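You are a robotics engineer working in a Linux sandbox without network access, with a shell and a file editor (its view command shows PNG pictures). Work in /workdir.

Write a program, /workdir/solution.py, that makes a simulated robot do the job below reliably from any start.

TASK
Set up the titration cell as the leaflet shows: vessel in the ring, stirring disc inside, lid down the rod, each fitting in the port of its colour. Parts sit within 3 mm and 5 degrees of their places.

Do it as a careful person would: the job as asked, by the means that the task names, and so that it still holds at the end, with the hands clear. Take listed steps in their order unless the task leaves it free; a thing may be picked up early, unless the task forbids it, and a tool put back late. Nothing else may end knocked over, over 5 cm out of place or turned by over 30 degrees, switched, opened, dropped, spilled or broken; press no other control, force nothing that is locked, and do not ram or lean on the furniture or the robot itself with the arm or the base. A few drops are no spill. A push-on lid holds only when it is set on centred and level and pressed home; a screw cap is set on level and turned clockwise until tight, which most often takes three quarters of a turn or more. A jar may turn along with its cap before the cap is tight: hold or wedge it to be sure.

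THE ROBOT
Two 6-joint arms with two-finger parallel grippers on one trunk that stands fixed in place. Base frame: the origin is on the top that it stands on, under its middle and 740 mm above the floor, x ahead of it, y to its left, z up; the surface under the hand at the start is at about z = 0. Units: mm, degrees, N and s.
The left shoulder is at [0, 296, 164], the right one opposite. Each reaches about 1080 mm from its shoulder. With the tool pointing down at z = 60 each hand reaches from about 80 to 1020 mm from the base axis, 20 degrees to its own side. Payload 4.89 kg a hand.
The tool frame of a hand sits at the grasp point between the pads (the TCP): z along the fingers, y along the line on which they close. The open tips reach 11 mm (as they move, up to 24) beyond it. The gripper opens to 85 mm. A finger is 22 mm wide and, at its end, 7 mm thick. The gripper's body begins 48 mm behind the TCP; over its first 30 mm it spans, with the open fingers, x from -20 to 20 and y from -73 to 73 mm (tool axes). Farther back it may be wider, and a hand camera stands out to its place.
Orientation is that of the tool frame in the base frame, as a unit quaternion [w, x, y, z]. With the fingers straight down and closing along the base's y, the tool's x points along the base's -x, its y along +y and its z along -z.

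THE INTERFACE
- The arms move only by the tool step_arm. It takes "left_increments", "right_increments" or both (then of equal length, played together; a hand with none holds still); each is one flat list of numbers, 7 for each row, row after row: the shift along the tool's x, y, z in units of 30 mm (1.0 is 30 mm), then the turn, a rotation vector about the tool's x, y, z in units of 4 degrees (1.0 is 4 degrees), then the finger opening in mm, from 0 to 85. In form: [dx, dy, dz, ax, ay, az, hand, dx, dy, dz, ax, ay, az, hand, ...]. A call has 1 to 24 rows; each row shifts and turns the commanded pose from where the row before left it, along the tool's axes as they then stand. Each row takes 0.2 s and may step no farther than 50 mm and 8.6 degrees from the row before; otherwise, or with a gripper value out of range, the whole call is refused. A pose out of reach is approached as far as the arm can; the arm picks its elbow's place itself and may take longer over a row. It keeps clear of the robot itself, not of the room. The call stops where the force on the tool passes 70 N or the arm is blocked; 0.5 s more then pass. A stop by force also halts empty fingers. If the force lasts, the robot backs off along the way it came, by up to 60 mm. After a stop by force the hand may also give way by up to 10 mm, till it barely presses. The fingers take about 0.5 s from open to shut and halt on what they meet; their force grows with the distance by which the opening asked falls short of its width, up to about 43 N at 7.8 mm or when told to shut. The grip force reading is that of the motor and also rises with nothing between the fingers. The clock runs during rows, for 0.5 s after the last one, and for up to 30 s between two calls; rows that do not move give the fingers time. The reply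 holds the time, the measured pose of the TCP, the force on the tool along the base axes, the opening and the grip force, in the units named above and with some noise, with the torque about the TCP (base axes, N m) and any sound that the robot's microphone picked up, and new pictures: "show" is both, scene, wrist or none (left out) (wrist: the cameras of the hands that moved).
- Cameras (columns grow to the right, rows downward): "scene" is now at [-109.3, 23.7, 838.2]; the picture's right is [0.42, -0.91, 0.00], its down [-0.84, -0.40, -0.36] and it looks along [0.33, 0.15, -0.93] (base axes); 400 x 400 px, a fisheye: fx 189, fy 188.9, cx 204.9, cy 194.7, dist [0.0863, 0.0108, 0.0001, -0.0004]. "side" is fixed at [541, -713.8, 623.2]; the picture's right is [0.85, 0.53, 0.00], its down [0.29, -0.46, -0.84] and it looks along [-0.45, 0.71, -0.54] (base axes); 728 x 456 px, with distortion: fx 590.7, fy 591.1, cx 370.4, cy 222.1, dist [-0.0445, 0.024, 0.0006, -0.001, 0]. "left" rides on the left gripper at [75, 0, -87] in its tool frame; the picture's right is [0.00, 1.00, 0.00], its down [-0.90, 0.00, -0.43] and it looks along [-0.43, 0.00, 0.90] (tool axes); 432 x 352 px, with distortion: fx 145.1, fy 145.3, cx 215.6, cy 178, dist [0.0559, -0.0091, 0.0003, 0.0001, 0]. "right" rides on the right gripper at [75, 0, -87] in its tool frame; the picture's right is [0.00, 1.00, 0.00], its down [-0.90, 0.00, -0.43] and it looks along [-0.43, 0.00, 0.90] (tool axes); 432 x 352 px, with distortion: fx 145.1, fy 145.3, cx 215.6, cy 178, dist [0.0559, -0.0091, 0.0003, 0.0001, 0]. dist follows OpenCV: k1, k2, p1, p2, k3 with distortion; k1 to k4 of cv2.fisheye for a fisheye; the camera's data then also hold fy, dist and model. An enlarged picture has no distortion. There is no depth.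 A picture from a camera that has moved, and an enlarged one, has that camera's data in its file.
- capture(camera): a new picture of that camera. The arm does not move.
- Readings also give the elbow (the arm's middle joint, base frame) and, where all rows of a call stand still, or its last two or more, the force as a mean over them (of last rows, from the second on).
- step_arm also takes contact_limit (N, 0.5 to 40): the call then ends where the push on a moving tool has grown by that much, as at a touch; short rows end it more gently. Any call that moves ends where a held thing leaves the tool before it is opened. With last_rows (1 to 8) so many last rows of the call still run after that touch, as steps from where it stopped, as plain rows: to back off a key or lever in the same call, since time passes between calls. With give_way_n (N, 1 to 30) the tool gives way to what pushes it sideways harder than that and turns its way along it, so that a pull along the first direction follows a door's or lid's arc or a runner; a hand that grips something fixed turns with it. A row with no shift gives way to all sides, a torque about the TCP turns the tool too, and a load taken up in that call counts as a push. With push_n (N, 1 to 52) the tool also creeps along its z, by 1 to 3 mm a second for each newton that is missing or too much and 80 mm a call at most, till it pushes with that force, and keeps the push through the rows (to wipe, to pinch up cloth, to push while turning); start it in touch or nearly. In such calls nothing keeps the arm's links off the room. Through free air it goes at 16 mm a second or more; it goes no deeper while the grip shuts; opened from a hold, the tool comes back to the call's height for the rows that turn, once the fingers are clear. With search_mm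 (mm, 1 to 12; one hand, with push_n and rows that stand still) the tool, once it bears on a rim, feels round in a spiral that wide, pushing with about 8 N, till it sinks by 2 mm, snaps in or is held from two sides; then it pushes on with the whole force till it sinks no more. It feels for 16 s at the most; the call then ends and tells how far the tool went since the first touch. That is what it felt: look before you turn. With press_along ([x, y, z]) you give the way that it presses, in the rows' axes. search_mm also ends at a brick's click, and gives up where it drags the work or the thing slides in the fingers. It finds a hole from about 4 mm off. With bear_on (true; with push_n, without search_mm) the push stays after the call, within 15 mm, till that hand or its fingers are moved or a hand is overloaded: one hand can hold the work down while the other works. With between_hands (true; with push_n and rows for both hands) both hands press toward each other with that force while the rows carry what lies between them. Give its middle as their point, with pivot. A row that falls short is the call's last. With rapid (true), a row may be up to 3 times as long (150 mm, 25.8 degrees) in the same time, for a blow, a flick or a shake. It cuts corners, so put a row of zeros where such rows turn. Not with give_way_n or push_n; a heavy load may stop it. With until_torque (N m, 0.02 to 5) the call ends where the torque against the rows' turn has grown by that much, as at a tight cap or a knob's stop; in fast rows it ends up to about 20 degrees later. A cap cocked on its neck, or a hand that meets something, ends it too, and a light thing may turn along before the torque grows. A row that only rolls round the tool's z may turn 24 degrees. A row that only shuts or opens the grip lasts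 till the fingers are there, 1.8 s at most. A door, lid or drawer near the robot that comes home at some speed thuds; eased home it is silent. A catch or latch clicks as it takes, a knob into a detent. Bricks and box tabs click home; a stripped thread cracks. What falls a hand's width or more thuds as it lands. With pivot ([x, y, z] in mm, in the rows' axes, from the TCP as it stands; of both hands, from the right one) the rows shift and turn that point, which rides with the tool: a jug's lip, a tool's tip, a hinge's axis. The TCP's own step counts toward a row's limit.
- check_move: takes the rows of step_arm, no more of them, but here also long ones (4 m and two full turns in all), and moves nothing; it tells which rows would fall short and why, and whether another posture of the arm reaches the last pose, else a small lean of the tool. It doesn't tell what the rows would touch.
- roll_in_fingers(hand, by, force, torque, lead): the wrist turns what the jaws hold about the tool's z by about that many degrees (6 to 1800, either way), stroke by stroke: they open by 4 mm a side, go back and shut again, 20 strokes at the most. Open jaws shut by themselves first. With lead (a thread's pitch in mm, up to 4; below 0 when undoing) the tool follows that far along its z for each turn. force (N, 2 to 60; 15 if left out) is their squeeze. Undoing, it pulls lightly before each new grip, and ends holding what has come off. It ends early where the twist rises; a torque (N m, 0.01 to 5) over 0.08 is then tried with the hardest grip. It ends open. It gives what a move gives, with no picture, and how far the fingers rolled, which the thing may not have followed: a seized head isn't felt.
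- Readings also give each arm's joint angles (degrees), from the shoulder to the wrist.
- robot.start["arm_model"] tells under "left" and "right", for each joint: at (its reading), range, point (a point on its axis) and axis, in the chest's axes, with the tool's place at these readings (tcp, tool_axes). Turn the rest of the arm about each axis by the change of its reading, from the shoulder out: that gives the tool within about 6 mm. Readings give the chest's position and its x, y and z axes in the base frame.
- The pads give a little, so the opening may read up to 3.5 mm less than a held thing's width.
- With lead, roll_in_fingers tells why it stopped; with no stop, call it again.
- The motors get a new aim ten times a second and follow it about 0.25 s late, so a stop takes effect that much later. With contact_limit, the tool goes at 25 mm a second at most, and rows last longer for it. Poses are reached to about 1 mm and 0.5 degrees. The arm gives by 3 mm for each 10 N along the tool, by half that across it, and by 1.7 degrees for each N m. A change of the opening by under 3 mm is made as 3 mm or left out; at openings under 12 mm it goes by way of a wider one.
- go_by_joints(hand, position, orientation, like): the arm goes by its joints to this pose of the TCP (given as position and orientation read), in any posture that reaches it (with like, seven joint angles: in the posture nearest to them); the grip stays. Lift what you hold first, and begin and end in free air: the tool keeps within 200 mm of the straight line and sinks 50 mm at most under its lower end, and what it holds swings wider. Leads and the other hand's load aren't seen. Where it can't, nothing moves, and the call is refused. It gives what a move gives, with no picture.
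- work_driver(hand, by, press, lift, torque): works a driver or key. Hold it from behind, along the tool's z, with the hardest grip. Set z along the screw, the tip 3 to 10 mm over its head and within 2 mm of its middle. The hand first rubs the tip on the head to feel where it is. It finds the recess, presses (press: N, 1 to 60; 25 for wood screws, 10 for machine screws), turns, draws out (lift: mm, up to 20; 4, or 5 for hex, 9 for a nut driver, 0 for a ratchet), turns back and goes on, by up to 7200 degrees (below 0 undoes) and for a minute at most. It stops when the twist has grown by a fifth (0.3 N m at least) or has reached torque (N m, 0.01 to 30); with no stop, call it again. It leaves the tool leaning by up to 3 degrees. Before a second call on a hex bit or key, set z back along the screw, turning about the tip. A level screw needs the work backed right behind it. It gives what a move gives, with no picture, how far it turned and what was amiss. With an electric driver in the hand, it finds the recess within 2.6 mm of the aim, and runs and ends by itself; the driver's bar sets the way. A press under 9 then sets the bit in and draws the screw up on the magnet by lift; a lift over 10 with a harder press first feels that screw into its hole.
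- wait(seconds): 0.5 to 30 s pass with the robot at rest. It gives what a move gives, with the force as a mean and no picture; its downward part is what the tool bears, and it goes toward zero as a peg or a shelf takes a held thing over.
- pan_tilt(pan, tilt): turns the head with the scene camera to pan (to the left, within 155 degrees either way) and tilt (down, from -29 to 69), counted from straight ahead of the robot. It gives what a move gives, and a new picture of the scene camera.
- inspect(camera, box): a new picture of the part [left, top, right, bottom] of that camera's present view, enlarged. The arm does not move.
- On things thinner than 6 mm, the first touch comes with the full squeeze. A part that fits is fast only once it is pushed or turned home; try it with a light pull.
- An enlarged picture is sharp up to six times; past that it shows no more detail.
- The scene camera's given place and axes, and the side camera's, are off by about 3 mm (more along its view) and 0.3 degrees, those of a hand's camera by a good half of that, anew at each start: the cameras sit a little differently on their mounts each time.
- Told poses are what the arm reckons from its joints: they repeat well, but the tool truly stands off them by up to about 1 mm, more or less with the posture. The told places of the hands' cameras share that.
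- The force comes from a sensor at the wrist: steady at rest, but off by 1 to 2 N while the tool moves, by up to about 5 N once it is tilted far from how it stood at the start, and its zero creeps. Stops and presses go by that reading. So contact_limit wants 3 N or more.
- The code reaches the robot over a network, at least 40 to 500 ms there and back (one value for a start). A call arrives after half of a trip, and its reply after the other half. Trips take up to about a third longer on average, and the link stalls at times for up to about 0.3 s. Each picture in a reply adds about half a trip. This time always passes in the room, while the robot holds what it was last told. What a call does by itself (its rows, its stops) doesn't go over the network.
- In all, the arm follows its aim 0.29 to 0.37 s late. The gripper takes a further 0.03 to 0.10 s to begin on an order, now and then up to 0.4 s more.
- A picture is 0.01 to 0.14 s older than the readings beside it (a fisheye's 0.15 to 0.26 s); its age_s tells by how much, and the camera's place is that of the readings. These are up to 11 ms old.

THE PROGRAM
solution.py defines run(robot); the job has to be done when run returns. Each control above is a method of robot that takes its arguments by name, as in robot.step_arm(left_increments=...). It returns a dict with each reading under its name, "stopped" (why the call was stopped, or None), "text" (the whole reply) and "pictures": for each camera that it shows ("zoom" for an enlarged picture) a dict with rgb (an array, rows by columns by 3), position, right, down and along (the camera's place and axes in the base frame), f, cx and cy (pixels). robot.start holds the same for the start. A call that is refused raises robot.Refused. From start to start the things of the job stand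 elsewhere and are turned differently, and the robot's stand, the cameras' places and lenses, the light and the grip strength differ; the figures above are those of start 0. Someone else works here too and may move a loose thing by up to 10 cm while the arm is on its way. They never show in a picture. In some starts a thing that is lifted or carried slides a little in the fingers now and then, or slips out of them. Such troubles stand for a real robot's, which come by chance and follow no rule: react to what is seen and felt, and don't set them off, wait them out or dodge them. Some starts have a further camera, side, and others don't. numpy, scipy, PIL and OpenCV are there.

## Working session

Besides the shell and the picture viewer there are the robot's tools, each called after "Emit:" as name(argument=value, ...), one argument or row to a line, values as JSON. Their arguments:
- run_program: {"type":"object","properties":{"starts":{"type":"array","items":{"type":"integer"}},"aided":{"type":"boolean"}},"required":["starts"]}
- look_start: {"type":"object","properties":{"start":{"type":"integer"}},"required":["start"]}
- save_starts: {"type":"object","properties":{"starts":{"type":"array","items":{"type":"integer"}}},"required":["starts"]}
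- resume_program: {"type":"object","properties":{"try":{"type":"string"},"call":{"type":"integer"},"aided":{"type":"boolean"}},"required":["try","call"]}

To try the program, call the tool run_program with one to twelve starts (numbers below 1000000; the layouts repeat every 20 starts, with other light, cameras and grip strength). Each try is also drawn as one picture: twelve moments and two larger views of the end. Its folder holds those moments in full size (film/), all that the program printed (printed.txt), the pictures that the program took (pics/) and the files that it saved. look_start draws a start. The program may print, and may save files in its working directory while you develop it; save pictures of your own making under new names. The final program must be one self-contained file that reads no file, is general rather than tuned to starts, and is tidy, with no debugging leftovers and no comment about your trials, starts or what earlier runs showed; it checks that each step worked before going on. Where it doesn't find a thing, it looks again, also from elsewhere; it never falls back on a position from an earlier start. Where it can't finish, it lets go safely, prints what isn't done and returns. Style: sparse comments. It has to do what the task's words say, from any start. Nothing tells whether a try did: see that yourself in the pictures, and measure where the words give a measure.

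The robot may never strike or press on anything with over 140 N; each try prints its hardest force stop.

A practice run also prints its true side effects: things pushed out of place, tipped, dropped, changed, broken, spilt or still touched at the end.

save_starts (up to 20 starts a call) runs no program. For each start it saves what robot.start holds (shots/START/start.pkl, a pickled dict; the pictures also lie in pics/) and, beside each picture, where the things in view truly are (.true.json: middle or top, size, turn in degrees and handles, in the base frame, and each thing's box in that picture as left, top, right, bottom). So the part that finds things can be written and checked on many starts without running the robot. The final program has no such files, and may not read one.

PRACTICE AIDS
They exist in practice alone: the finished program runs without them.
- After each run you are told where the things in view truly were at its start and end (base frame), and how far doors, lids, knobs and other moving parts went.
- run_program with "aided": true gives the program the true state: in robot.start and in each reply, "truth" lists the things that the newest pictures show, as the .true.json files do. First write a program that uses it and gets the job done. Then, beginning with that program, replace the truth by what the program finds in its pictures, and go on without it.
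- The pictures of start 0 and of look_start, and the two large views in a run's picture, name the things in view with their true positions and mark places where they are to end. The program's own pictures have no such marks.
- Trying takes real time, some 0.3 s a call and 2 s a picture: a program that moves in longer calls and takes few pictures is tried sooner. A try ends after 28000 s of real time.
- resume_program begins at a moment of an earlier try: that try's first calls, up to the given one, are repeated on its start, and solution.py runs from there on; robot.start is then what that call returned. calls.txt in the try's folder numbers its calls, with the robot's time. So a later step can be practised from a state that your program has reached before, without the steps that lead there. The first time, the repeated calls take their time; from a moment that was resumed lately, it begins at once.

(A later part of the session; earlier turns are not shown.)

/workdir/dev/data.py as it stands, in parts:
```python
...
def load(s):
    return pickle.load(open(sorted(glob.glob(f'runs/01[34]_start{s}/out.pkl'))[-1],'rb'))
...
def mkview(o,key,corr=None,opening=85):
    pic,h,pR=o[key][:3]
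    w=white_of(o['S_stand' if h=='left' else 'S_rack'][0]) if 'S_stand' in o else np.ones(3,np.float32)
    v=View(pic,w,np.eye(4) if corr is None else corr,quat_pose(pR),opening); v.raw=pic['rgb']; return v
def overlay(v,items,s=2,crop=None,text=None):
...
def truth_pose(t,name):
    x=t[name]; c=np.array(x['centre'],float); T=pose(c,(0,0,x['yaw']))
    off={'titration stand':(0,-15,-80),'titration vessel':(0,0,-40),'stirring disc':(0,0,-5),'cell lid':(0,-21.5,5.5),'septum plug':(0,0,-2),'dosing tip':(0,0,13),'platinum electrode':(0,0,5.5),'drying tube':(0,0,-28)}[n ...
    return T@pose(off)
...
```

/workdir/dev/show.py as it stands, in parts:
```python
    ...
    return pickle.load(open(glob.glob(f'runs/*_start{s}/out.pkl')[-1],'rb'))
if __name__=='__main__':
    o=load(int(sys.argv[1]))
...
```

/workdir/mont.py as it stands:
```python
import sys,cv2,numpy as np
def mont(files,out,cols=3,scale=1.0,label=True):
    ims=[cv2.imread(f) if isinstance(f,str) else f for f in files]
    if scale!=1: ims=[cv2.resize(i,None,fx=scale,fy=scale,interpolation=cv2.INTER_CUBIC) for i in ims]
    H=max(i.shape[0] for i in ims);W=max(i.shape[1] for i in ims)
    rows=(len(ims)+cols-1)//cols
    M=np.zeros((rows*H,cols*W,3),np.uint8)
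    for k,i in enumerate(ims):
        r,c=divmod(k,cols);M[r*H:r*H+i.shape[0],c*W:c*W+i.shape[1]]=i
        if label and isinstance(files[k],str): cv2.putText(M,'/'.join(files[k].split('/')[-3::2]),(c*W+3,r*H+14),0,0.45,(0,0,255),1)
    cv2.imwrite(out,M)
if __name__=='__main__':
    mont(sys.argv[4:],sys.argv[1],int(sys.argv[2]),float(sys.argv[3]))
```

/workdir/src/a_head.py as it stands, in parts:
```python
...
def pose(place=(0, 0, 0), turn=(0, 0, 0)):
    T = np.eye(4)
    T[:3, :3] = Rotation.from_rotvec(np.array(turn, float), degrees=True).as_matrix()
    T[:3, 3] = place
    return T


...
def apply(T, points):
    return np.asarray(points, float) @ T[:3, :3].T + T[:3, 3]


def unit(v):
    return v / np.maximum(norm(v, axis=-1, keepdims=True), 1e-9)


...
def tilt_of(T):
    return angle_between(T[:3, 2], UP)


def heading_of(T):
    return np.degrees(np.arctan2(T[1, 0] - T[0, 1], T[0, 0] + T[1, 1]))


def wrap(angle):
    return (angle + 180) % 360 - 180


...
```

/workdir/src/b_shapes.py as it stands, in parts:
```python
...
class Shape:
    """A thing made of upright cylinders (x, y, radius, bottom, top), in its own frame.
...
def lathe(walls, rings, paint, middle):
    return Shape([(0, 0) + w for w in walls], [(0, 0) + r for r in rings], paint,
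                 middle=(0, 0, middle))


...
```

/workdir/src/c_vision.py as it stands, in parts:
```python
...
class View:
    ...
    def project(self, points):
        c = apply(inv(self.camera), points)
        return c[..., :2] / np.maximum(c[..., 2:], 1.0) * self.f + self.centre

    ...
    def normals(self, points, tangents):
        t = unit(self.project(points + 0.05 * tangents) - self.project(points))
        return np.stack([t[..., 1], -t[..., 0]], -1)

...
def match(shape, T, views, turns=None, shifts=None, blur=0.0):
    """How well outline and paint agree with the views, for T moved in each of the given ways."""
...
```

View /workdir/v/a.png

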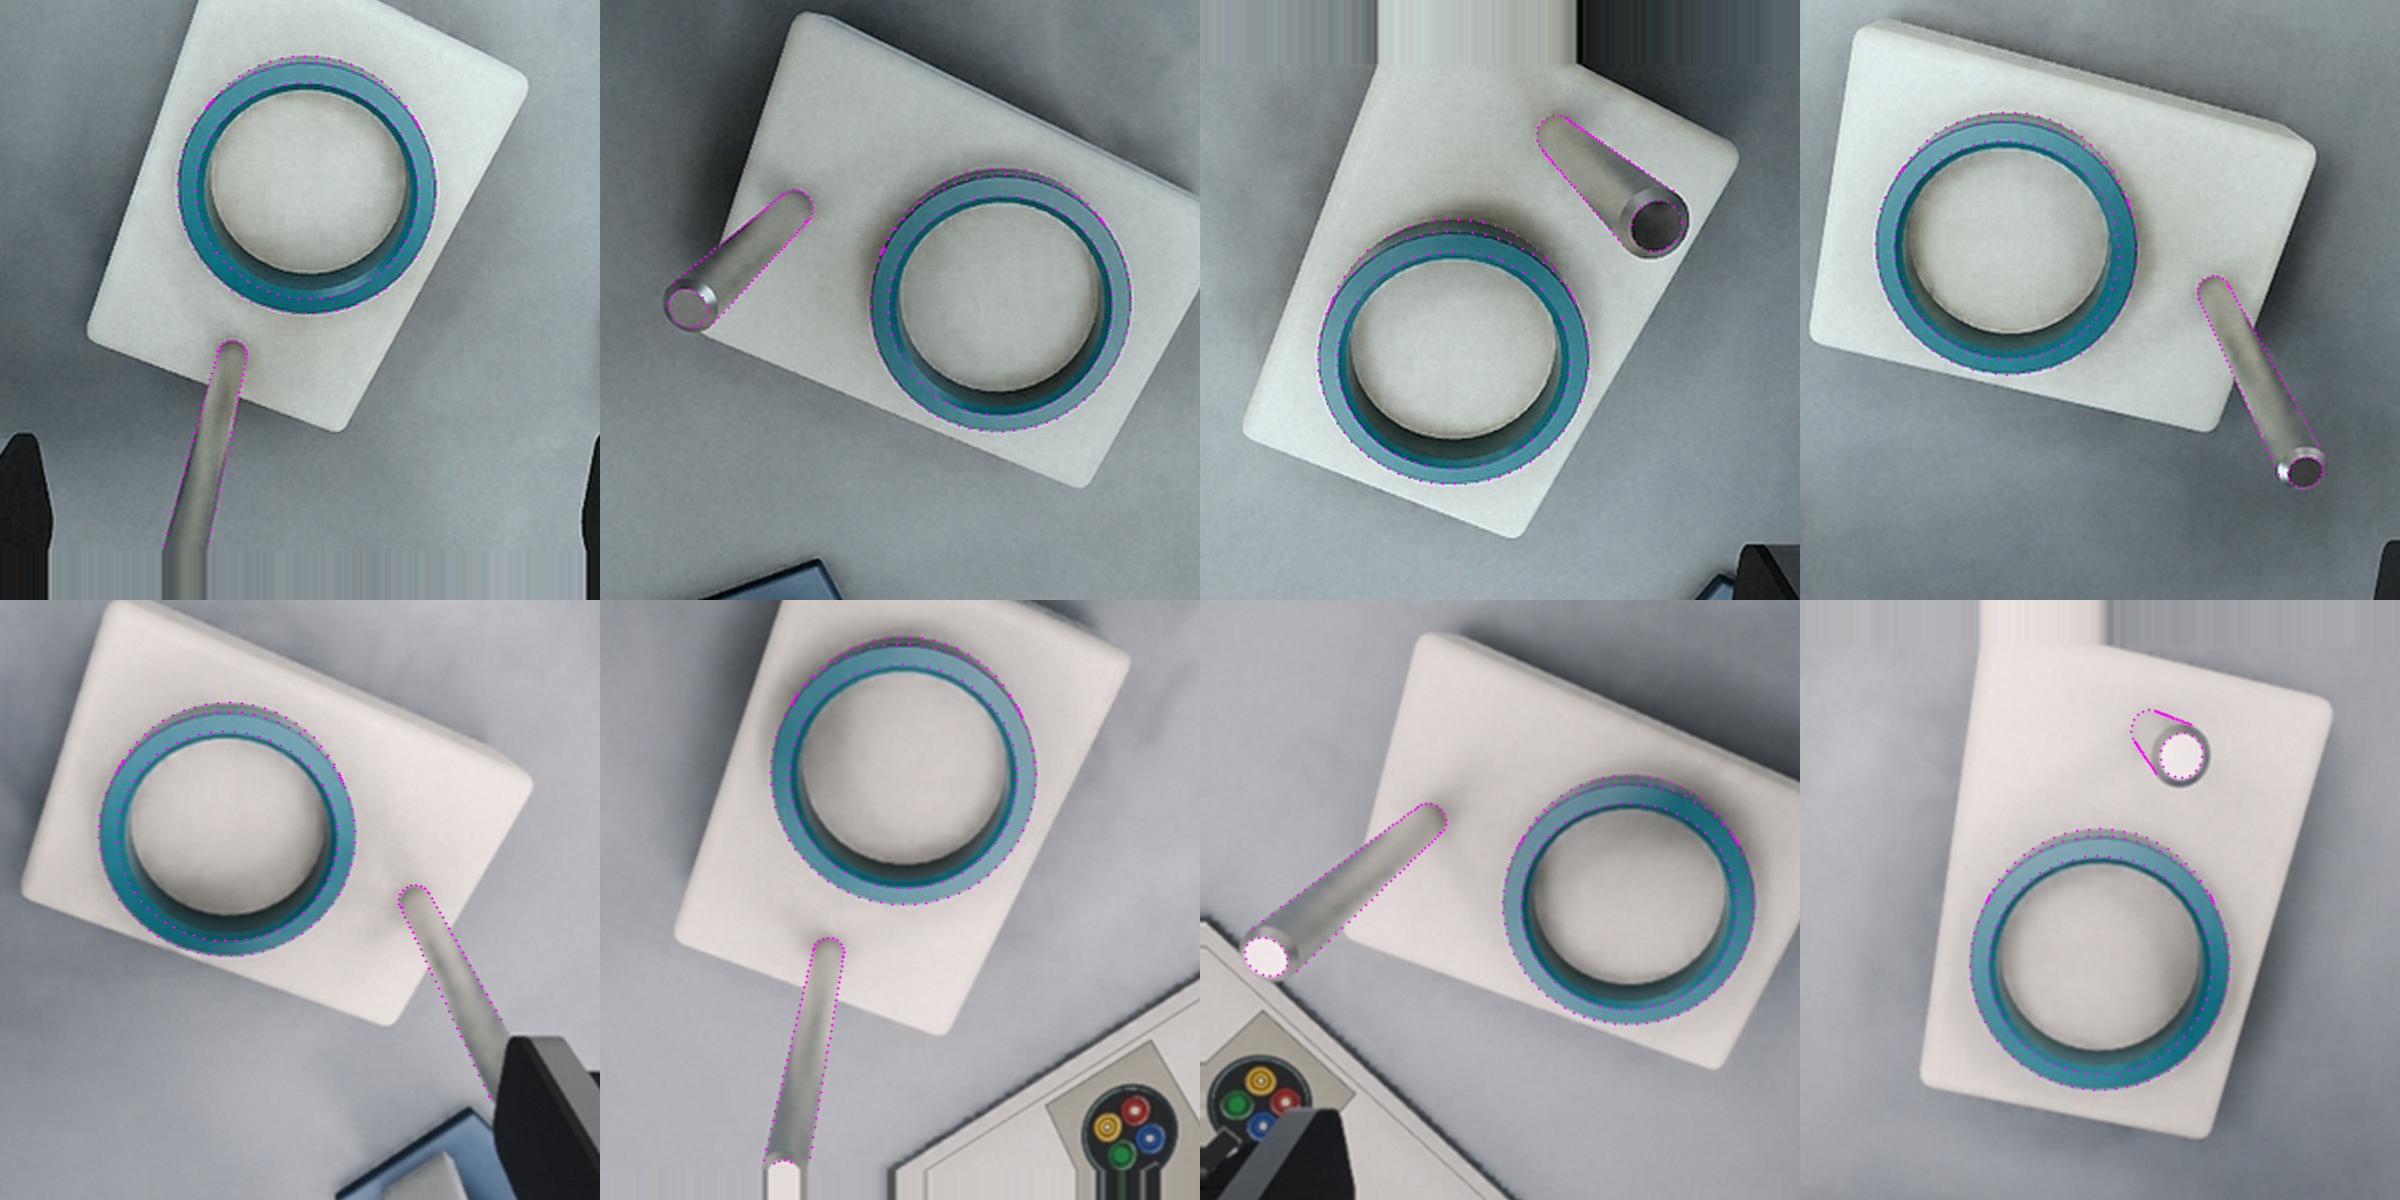

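```bash
cd /workdir && sed -i "s/'titration stand':(0,-15,-80)/'titration stand':(0,-14,-80)/" dev/data.py && cat > dev/t2.py <<'E'
import sys; sys.path.insert(0,'dev')
from data import *
import time
CAL=pickle.load(open('dev/cal.pkl','rb'))
rng=np.random.default_rng(1)
what=sys.argv[1]
shape,name,n,spread={'lid':(LID,'cell lid',2,(3,3,4,9,9,5)),'vessel':(VESSEL,'titration vessel',3,(4,4,4,8,8,0)),'disc':(DISC,'stirring disc',2,(3,3,3,15,15,0))}[what]
ims=[];FIT={}
for s in range(20,40):
    o=load(s); t0=time.time()
    V=[mkview(o,(what,i),CAL[s]) for i in range(n)]
    T0=truth_pose(o['truth'],name)
    T,g=fit(shape,pose(rng.normal(0,2,3))@T0,V,spread)
    FIT[s]=T
    print(s,apply(T,shape.middle)-apply(T0,shape.middle),'z',round(T[2,3],2),'tilt',round(tilt_of(T),1),o['truth'][name]['tilt'],'yaw',round(wrap(heading_of(T)-heading_of(T0)),1),np.array(match(shape,T,V)).ravel(),round(g,2),round(time.time()-t0,2))
    ims+=[overlay(V[0],[(shape,T)],1.3,400,str(s))]
pickle.dump(FIT,open(f'dev/fit_{what}.pkl','wb'))
mont(ims,f'v/{what}.png',5)
E
for w in lid vessel disc; do echo $w; python3 dev/t2.py $w; done
```

```text
lid
20 [ 1.49 -0.13  0.13] z 27.63 tilt 0.5 0 yaw -0.6 [0.89 1.  ] 0.89 0.27
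21 [-0.61  0.46 -0.44] z 27.06 tilt 0.3 0 yaw -0.0 [0.89 0.86] 0.89 0.26
22 [-1.    0.13  1.06] z 28.56 tilt 1.5 0 yaw 0.3 [0.88 1.  ] 0.88 0.25
23 [ 0.59  0.96 -0.7 ] z 26.8 tilt 0.1 0 yaw -0.1 [0.92 0.96] 0.92 0.26
24 [-0.12  1.26  0.37] z 27.87 tilt 0.8 0 yaw 0.5 [0.87 0.99] 0.87 0.26
25 [ 1.46 -0.92  0.34] z 27.84 tilt 1.1 0 yaw 0.1 [0.89 0.93] 0.89 0.27
26 [-1.8   0.26 -0.11] z 27.39 tilt 0.7 0 yaw -0.3 [0.88 0.92] 0.88 0.28
27 [ 1.13 -0.21  0.45] z 27.95 tilt 0.6 0 yaw -0.3 [0.9  0.85] 0.9 0.27
28 [-0.96  0.8   0.11] z 27.61 tilt 0.7 0 yaw 0.4 [0.89 0.97] 0.89 0.28
29 [ 0.95 -1.95  3.17] z 26.67 tilt 18.2 18 yaw 1.3 [0.9  0.99] 0.9 0.26
30 [ 0.79 -0.19  0.55] z 28.05 tilt 0.7 0 yaw -0.3 [0.9 1. ] 0.9 0.28
31 [ 0.74 -0.1   0.01] z 27.51 tilt 0.1 0 yaw -0.4 [0.87 1.  ] 0.87 0.28
32 [ 0.14 -0.22 -0.99] z 26.51 tilt 0.2 0 yaw -0.4 [0.9  0.96] 0.9 0.31
33 [ 0.41  0.28 -0.34] z 27.16 tilt 0.2 0 yaw 0.1 [0.88 1.  ] 0.88 0.28
34 [ 0.14 -0.52 -0.83] z 26.67 tilt 0.2 0 yaw -0.1 [0.87 1.  ] 0.87 0.28
35 [-0.9  -0.78  0.19] z 27.69 tilt 0.5 0 yaw -0.4 [0.91 1.  ] 0.91 0.28
36 [-0.07  0.65  0.87] z 28.37 tilt 0.5 0 yaw 0.7 [0.85 1.  ] 0.85 0.27
37 [ 1.22 -1.14  5.35] z 29.85 tilt 13.5 13 yaw 0.3 [0.9 1. ] 0.9 0.29
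38 [ 1.29 -0.75  0.84] z 28.34 tilt 1.2 0 yaw 0.1 [0.89 0.98] 0.89 0.31
39 [-0.09  0.52 -0.66] z 26.84 tilt 0.1 0 yaw -0.6 [0.87 0.99] 0.87 0.28
vessel
20 [ 1.28  0.24 -0.63] z 7.37 tilt 0.3 0 yaw -0.0 [0.74 0.  ] 0.74 0.17
21 [-0.44  3.62 -1.57] z 5.96 tilt 14.2 15 yaw -0.0 [0.76 0.  ] 0.76 0.17
22 [-0.31  1.14 -0.77] z 7.23 tilt 0.3 0 yaw 0.0 [0.79 0.  ] 0.79 0.16
23 [ 0.8   3.69 -1.41] z 6.17 tilt 14.5 15 yaw 0.0 [0.73 0.  ] 0.73 0.16
24 [-0.61  1.11 -1.42] z 6.58 tilt 0.5 0 yaw -0.0 [0.76 0.  ] 0.76 0.15
25 [ 1.3  -0.37 -0.81] z 7.19 tilt 0.2 0 yaw 0.0 [0.73 0.  ] 0.73 0.16
26 [-1.77 -0.18 -0.27] z 7.73 tilt 0.2 0 yaw -0.0 [0.77 0.  ] 0.77 0.15
27 [ 1.53  0.12 -0.78] z 7.22 tilt 0.1 0 yaw -0.0 [0.82 0.  ] 0.82 0.15
28 [-0.89  1.63 -0.67] z 7.33 tilt 0.1 0 yaw -0.0 [0.75 0.  ] 0.75 0.16
29 [ 0.3   0.93 -0.48] z 7.52 tilt 0.2 0 yaw -0.0 [0.73 0.  ] 0.73 0.16
30 [0.48 0.05 0.01] z 8.01 tilt 0.0 0 yaw -0.0 [0.75 0.  ] 0.75 0.15
31 [ 1.54  0.22 -0.71] z 7.29 tilt 0.2 0 yaw 0.0 [0.68 0.  ] 0.68 0.15
32 [ 0.47 -0.25 -0.98] z 7.02 tilt 0.1 0 yaw -0.0 [0.78 0.  ] 0.78 0.15
33 [-0.06  0.96 -1.24] z 6.76 tilt 0.2 0 yaw -0.0 [0.74 0.  ] 0.74 0.15
34 [ 0.73 -0.76 -0.85] z 7.15 tilt 0.2 0 yaw 0.0 [0.7 0. ] 0.7 0.15
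35 [ 0.25 -0.34 -0.36] z 7.64 tilt 0.4 0 yaw 0.0 [0.74 0.  ] 0.74 0.15
36 [ 1.19  1.26 -0.56] z 7.44 tilt 0.5 0 yaw 0.0 [0.68 0.  ] 0.68 0.15
37 [ 1.3   0.21 -0.68] z 7.32 tilt 0.2 0 yaw -0.0 [0.72 0.  ] 0.72 0.15
38 [ 0.65  0.01 -1.13] z 6.87 tilt 0.4 0 yaw -0.0 [0.67 0.  ] 0.67 0.15
39 [-0.01  0.59 -1.06] z 6.94 tilt 0.2 0 yaw 0.0 [0.8 0. ] 0.8 0.15
disc
20 [ 0.58 -0.82  1.53] z 7.71 tilt 15.1 90 yaw -0.1 [0.28 0.9 ] 0.28 0.12
21 [-0.11  0.87  1.81] z 9.89 tilt 10.2 0 yaw -0.3 [0.89 1.24] 0.89 0.11
22 [-0.31  1.2   2.63] z 10.73 tilt 11.5 0 yaw -0.2 [0.9 1.4] 0.9 0.11
23 [1.44 1.01 1.63] z 9.73 tilt 11.2 0 yaw 0.2 [0.93 1.1 ] 0.93 0.11
24 [-1.02  1.52  1.82] z 9.91 tilt 10.7 0 yaw -0.4 [0.87 1.56] 0.87 0.11
25 [ 1.36 -0.92  0.92] z 8.99 tilt 9.0 0 yaw 0.1 [0.89 1.15] 0.89 0.11
26 [-0.88  0.49  1.47] z 9.55 tilt 10.1 0 yaw 0.0 [0.88 1.35] 0.88 0.11
27 [ 0.84 -0.04  2.52] z 10.6 tilt 10.6 0 yaw -0.4 [0.9  1.24] 0.9 0.11
28 [-0.61  1.38  1.  ] z 9.05 tilt 7.4 0 yaw -0.3 [0.86 1.43] 0.86 0.11
29 [1.07 1.23 0.81] z 8.92 tilt 12.0 0 yaw -0.1 [0.93 1.03] 0.93 0.11
30 [ 0.9  -0.42  1.66] z 9.75 tilt 10.7 0 yaw -0.2 [0.92 1.53] 0.92 0.11
31 [0.87 1.16 0.98] z 6.01 tilt 5.8 37 yaw -0.1 [0.63 1.36] 0.63 0.11
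32 [ 0.1  -0.9   1.97] z 10.1 tilt 12.6 0 yaw 0.1 [0.94 1.15] 0.94 0.12
33 [0.22 0.69 2.19] z 10.25 tilt 8.8 0 yaw 0.1 [0.93 1.51] 0.93 0.12
34 [-0.28 -1.57  1.71] z 9.77 tilt 9.2 0 yaw -0.2 [0.88 2.18] 0.88 0.11
35 [ 0.05 -0.33  1.87] z 9.89 tilt 5.5 0 yaw -0.2 [0.94 1.3 ] 0.94 0.11
36 [1.32 1.54 2.64] z 10.85 tilt 16.8 0 yaw -0.4 [0.89 1.65] 0.89 0.11
37 [1.77 0.79 1.76] z 9.87 tilt 12.0 0 yaw 0.2 [0.89 1.38] 0.89 0.11
38 [ 1.06 -0.63  1.66] z 9.77 tilt 12.4 0 yaw -0.3 [0.87 1.53] 0.87 0.11
39 [0.69 0.77 0.74] z 8.84 tilt 11.6 0 yaw -0.0 [0.93 1.16] 0.93 0.11
```

View /workdir/v/vessel.png

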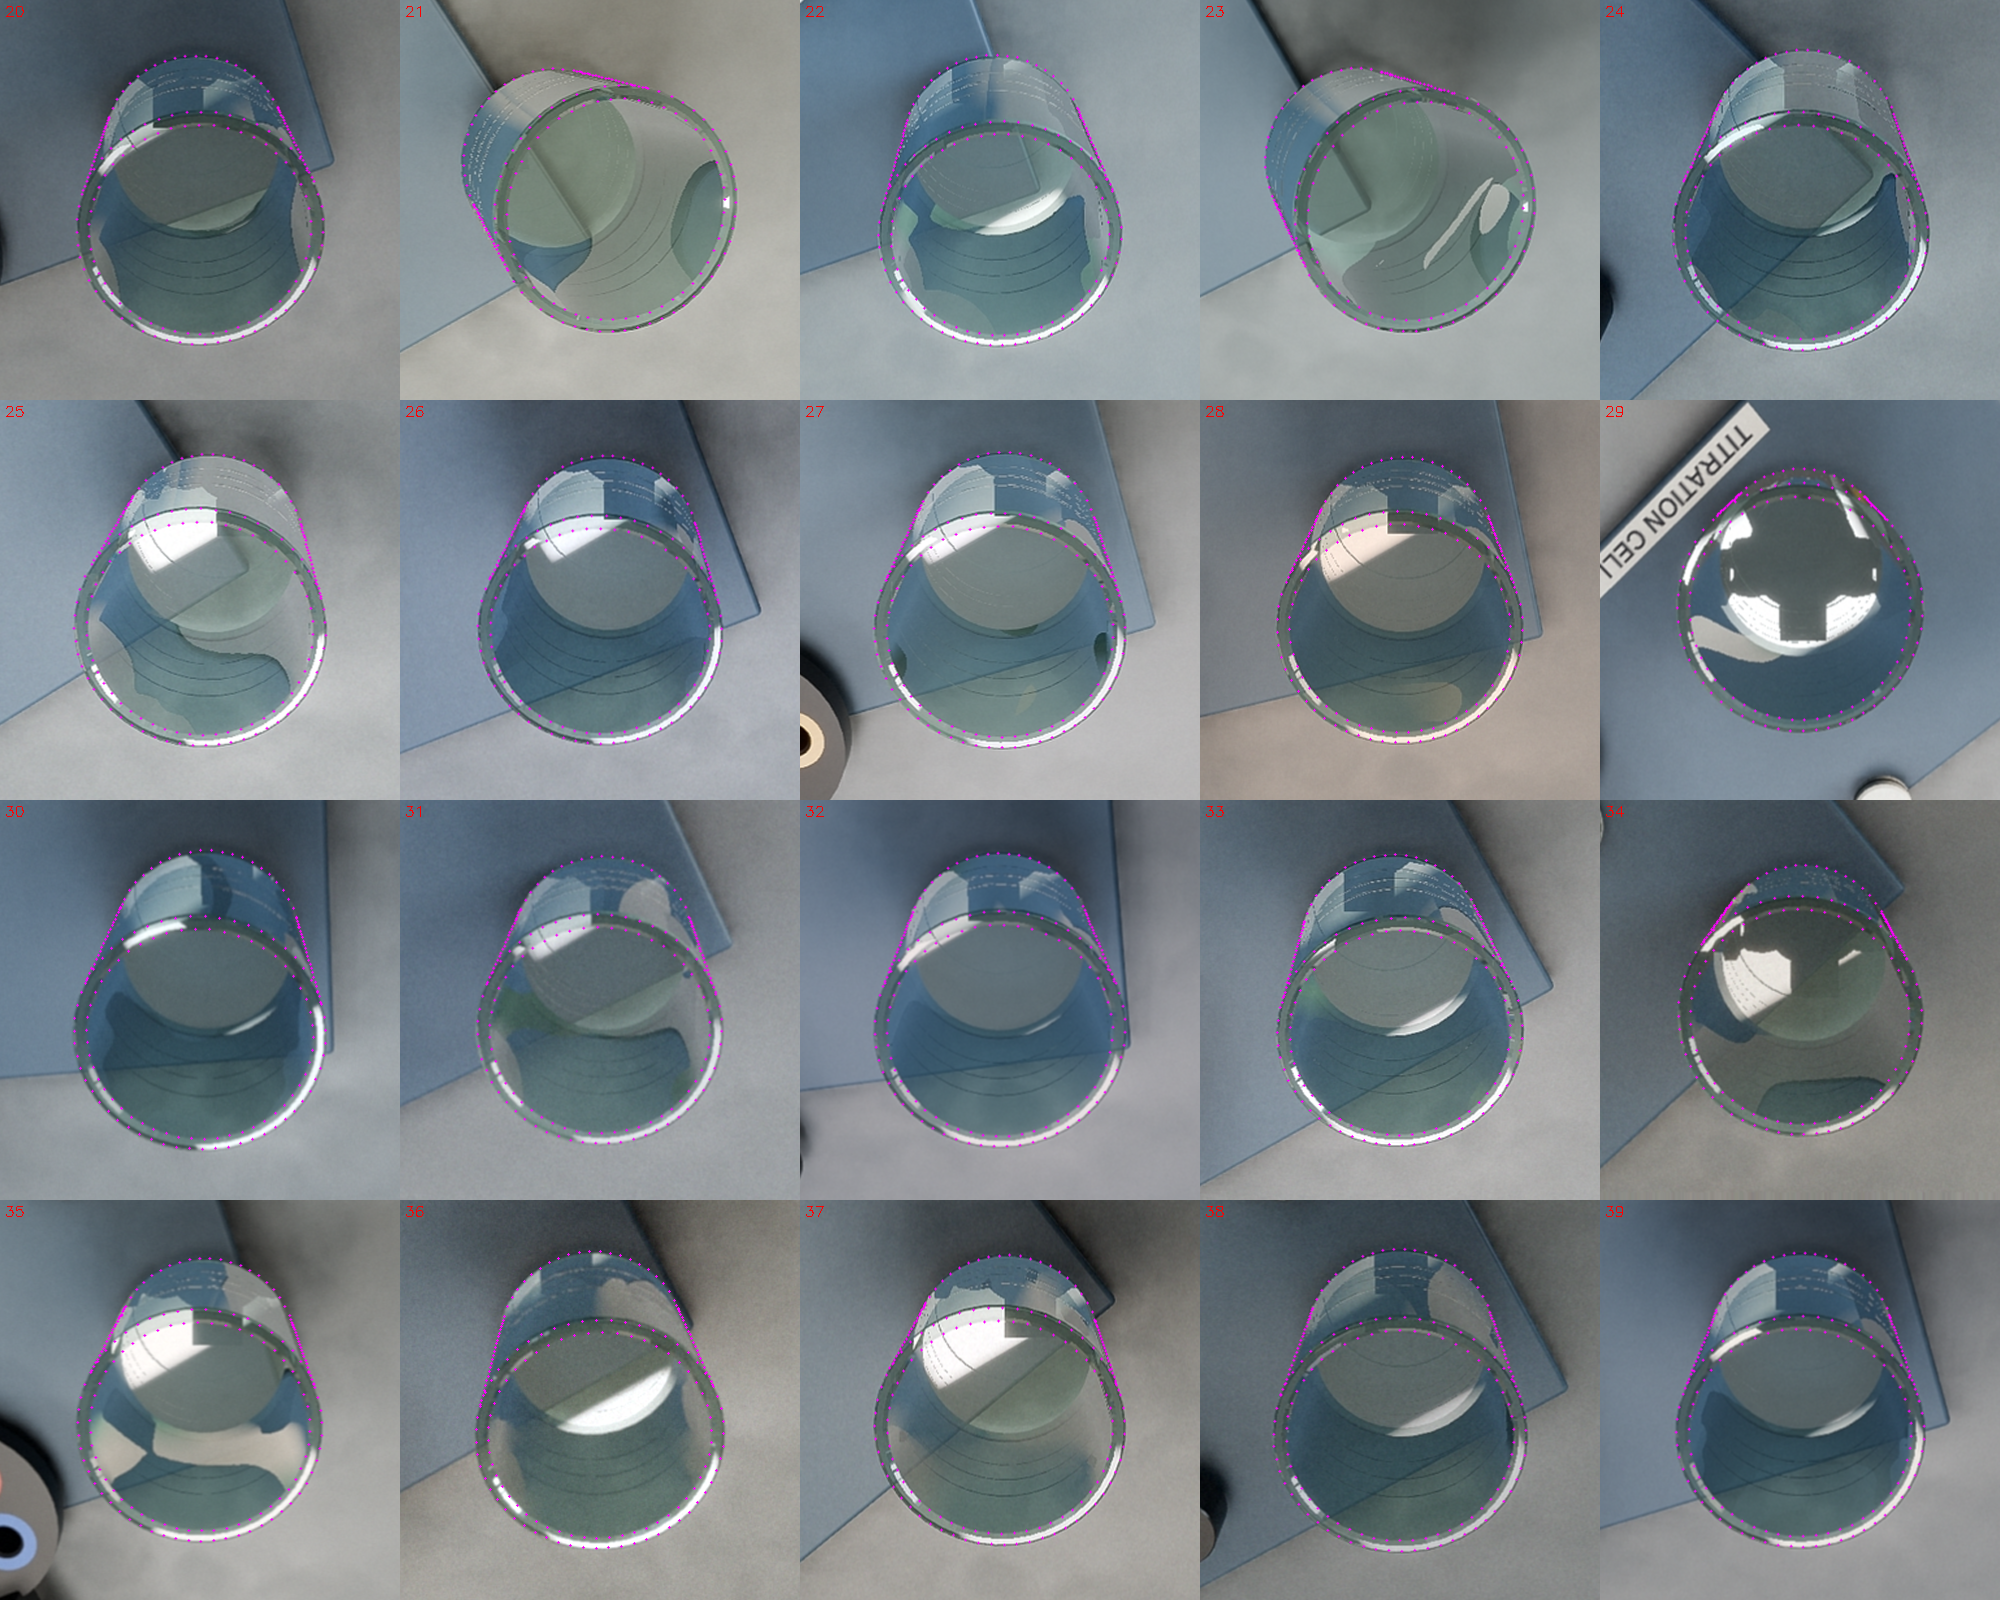

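```bash
cd /workdir && cat > dev/t3.py <<'E'
import sys; sys.path.insert(0,'dev')
from data import *
CAL=pickle.load(open('dev/cal.pkl','rb'))
def rzmap(items,x,y,rr,zz,walls):
    M=np.zeros((len(zz),len(rr),3));N=np.zeros_like(M)+1e-6
    a=(np.arange(36)+.5)*2*np.pi/36; d=np.c_[np.cos(a),np.sin(a),0*a]
    for v,T in items:
        eye=apply(inv(T),v.camera[:3,3]); e=unit(np.array([eye[0]-x,eye[1]-y,0])); k=d@e
        gx,gy=(cv2.Sobel(v.rgb,-1,i,1-i,scale=.125) for i in (1,0))
        P=np.array([x,y,0])+rr[None,:,None,None]*d+zz[:,None,None,None]*UP
        uv=v.project(apply(T,P)).reshape(-1,36,2).astype(np.float32)
        n=v.normals(apply(T,P[len(zz)//2,len(rr)//2]),np.cross(UP,d)@T[:3,:3].T)
        g=norm(cv2.remap(gx,uv,None,1)*n[:,0,None]+cv2.remap(gy,uv,None,1)*n[:,1,None],axis=-1).reshape(len(zz),len(rr),36)
        g=g/(g.max((0,1))+3)
        for c,m in enumerate((k>.5,abs(k)<=.5,k<-.5)): M[...,c]+=g[...,m].sum(-1); N[...,c]+=m.sum()
    M/=N; M=(M/M.max((0,1)))**1.5*255
    im=cv2.resize(M[::-1].astype(np.uint8),None,fx=4,fy=4,interpolation=cv2.INTER_CUBIC)
    st=rr[1]-rr[0]
    for r in range(int(np.ceil(rr[0])),int(rr[-1])+1):
        u=int(((r-rr[0])/st+.5)*4); cv2.line(im,(u,0),(u,im.shape[0]),(90,90,90)); cv2.putText(im,str(r),(u,12),0,.4,(255,255,255))
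    for z in range(int(np.ceil(zz[0])),int(zz[-1])+1):
        u=int(((zz[-1]-z)/st+.5)*4); cv2.line(im,(0,u),(im.shape[1],u),(90,90,90)); cv2.putText(im,str(z),(0,u),0,.4,(255,255,255))
    return im
if __name__=='__main__':
    FV=pickle.load(open('dev/fit_vessel.pkl','rb'))
    D=[];L=[];VV=[]
    TOP=lathe([(11,0,10)],[(11,9)],[],5)
    LP=Shape(LID.walls,LID.rings[:8],LID.paint)
    for s in range(20,40):
        o=load(s)
        if s not in (20,31):
            V=[mkview(o,('disc',i),CAL[s]) for i in range(2)]
            T0=truth_pose(o['truth'],'stirring disc'); T,g=fit(TOP,T0,V,(2,2,0,0,0,0)); D+=[(v,T) for v in V]
        if s not in (29,37):
            V=[mkview(o,('lid',i),CAL[s]) for i in range(2)]
            T0=truth_pose(o['truth'],'cell lid'); T,g=fit(LP,T0,V,(2,2,2,0,0,2)); L+=[(v,T) for v in V]; print(s,T[2,3])
        VV+=[(mkview(o,('vessel',i),CAL[s]),FV[s]) for i in range(3)]
    A=np.arange
    mont([rzmap(D,0,0,A(6,14,.1),A(-2,13,.1),0),rzmap(L,0,0,A(31,39,.1),A(-13,3,.1),0),rzmap(L,0,66,A(3,14,.1),A(-3,12,.1),0),rzmap(L,12.5,12.5,A(3,13,.1),A(-8,5,.1),0),rzmap(VV,0,0,A(24,33,.1),A(72,86,.1),0),rzmap(VV,0,0,A(24,33,.1),A(-5,9,.1),0)],'v/a.png',6)
E
python3 dev/t3.py | tr '\n' ' ' | cut -c1-600
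```

```text
20 27.72871817389459 21 27.15636958912026 22 28.665717561769494 23 26.837523863431183 24 27.91133313876219 25 27.922982200870308 26 27.457683946942623 27 28.008544405552236 28 27.737154338627104 30 28.13878897036635 31 27.58970986010048 32 26.480688726395382 33 27.24553336768453 34 26.730748766383776 35 27.79198209762983 36 28.455372099735893 38 28.381011061941113 39 26.778387063092488 
```

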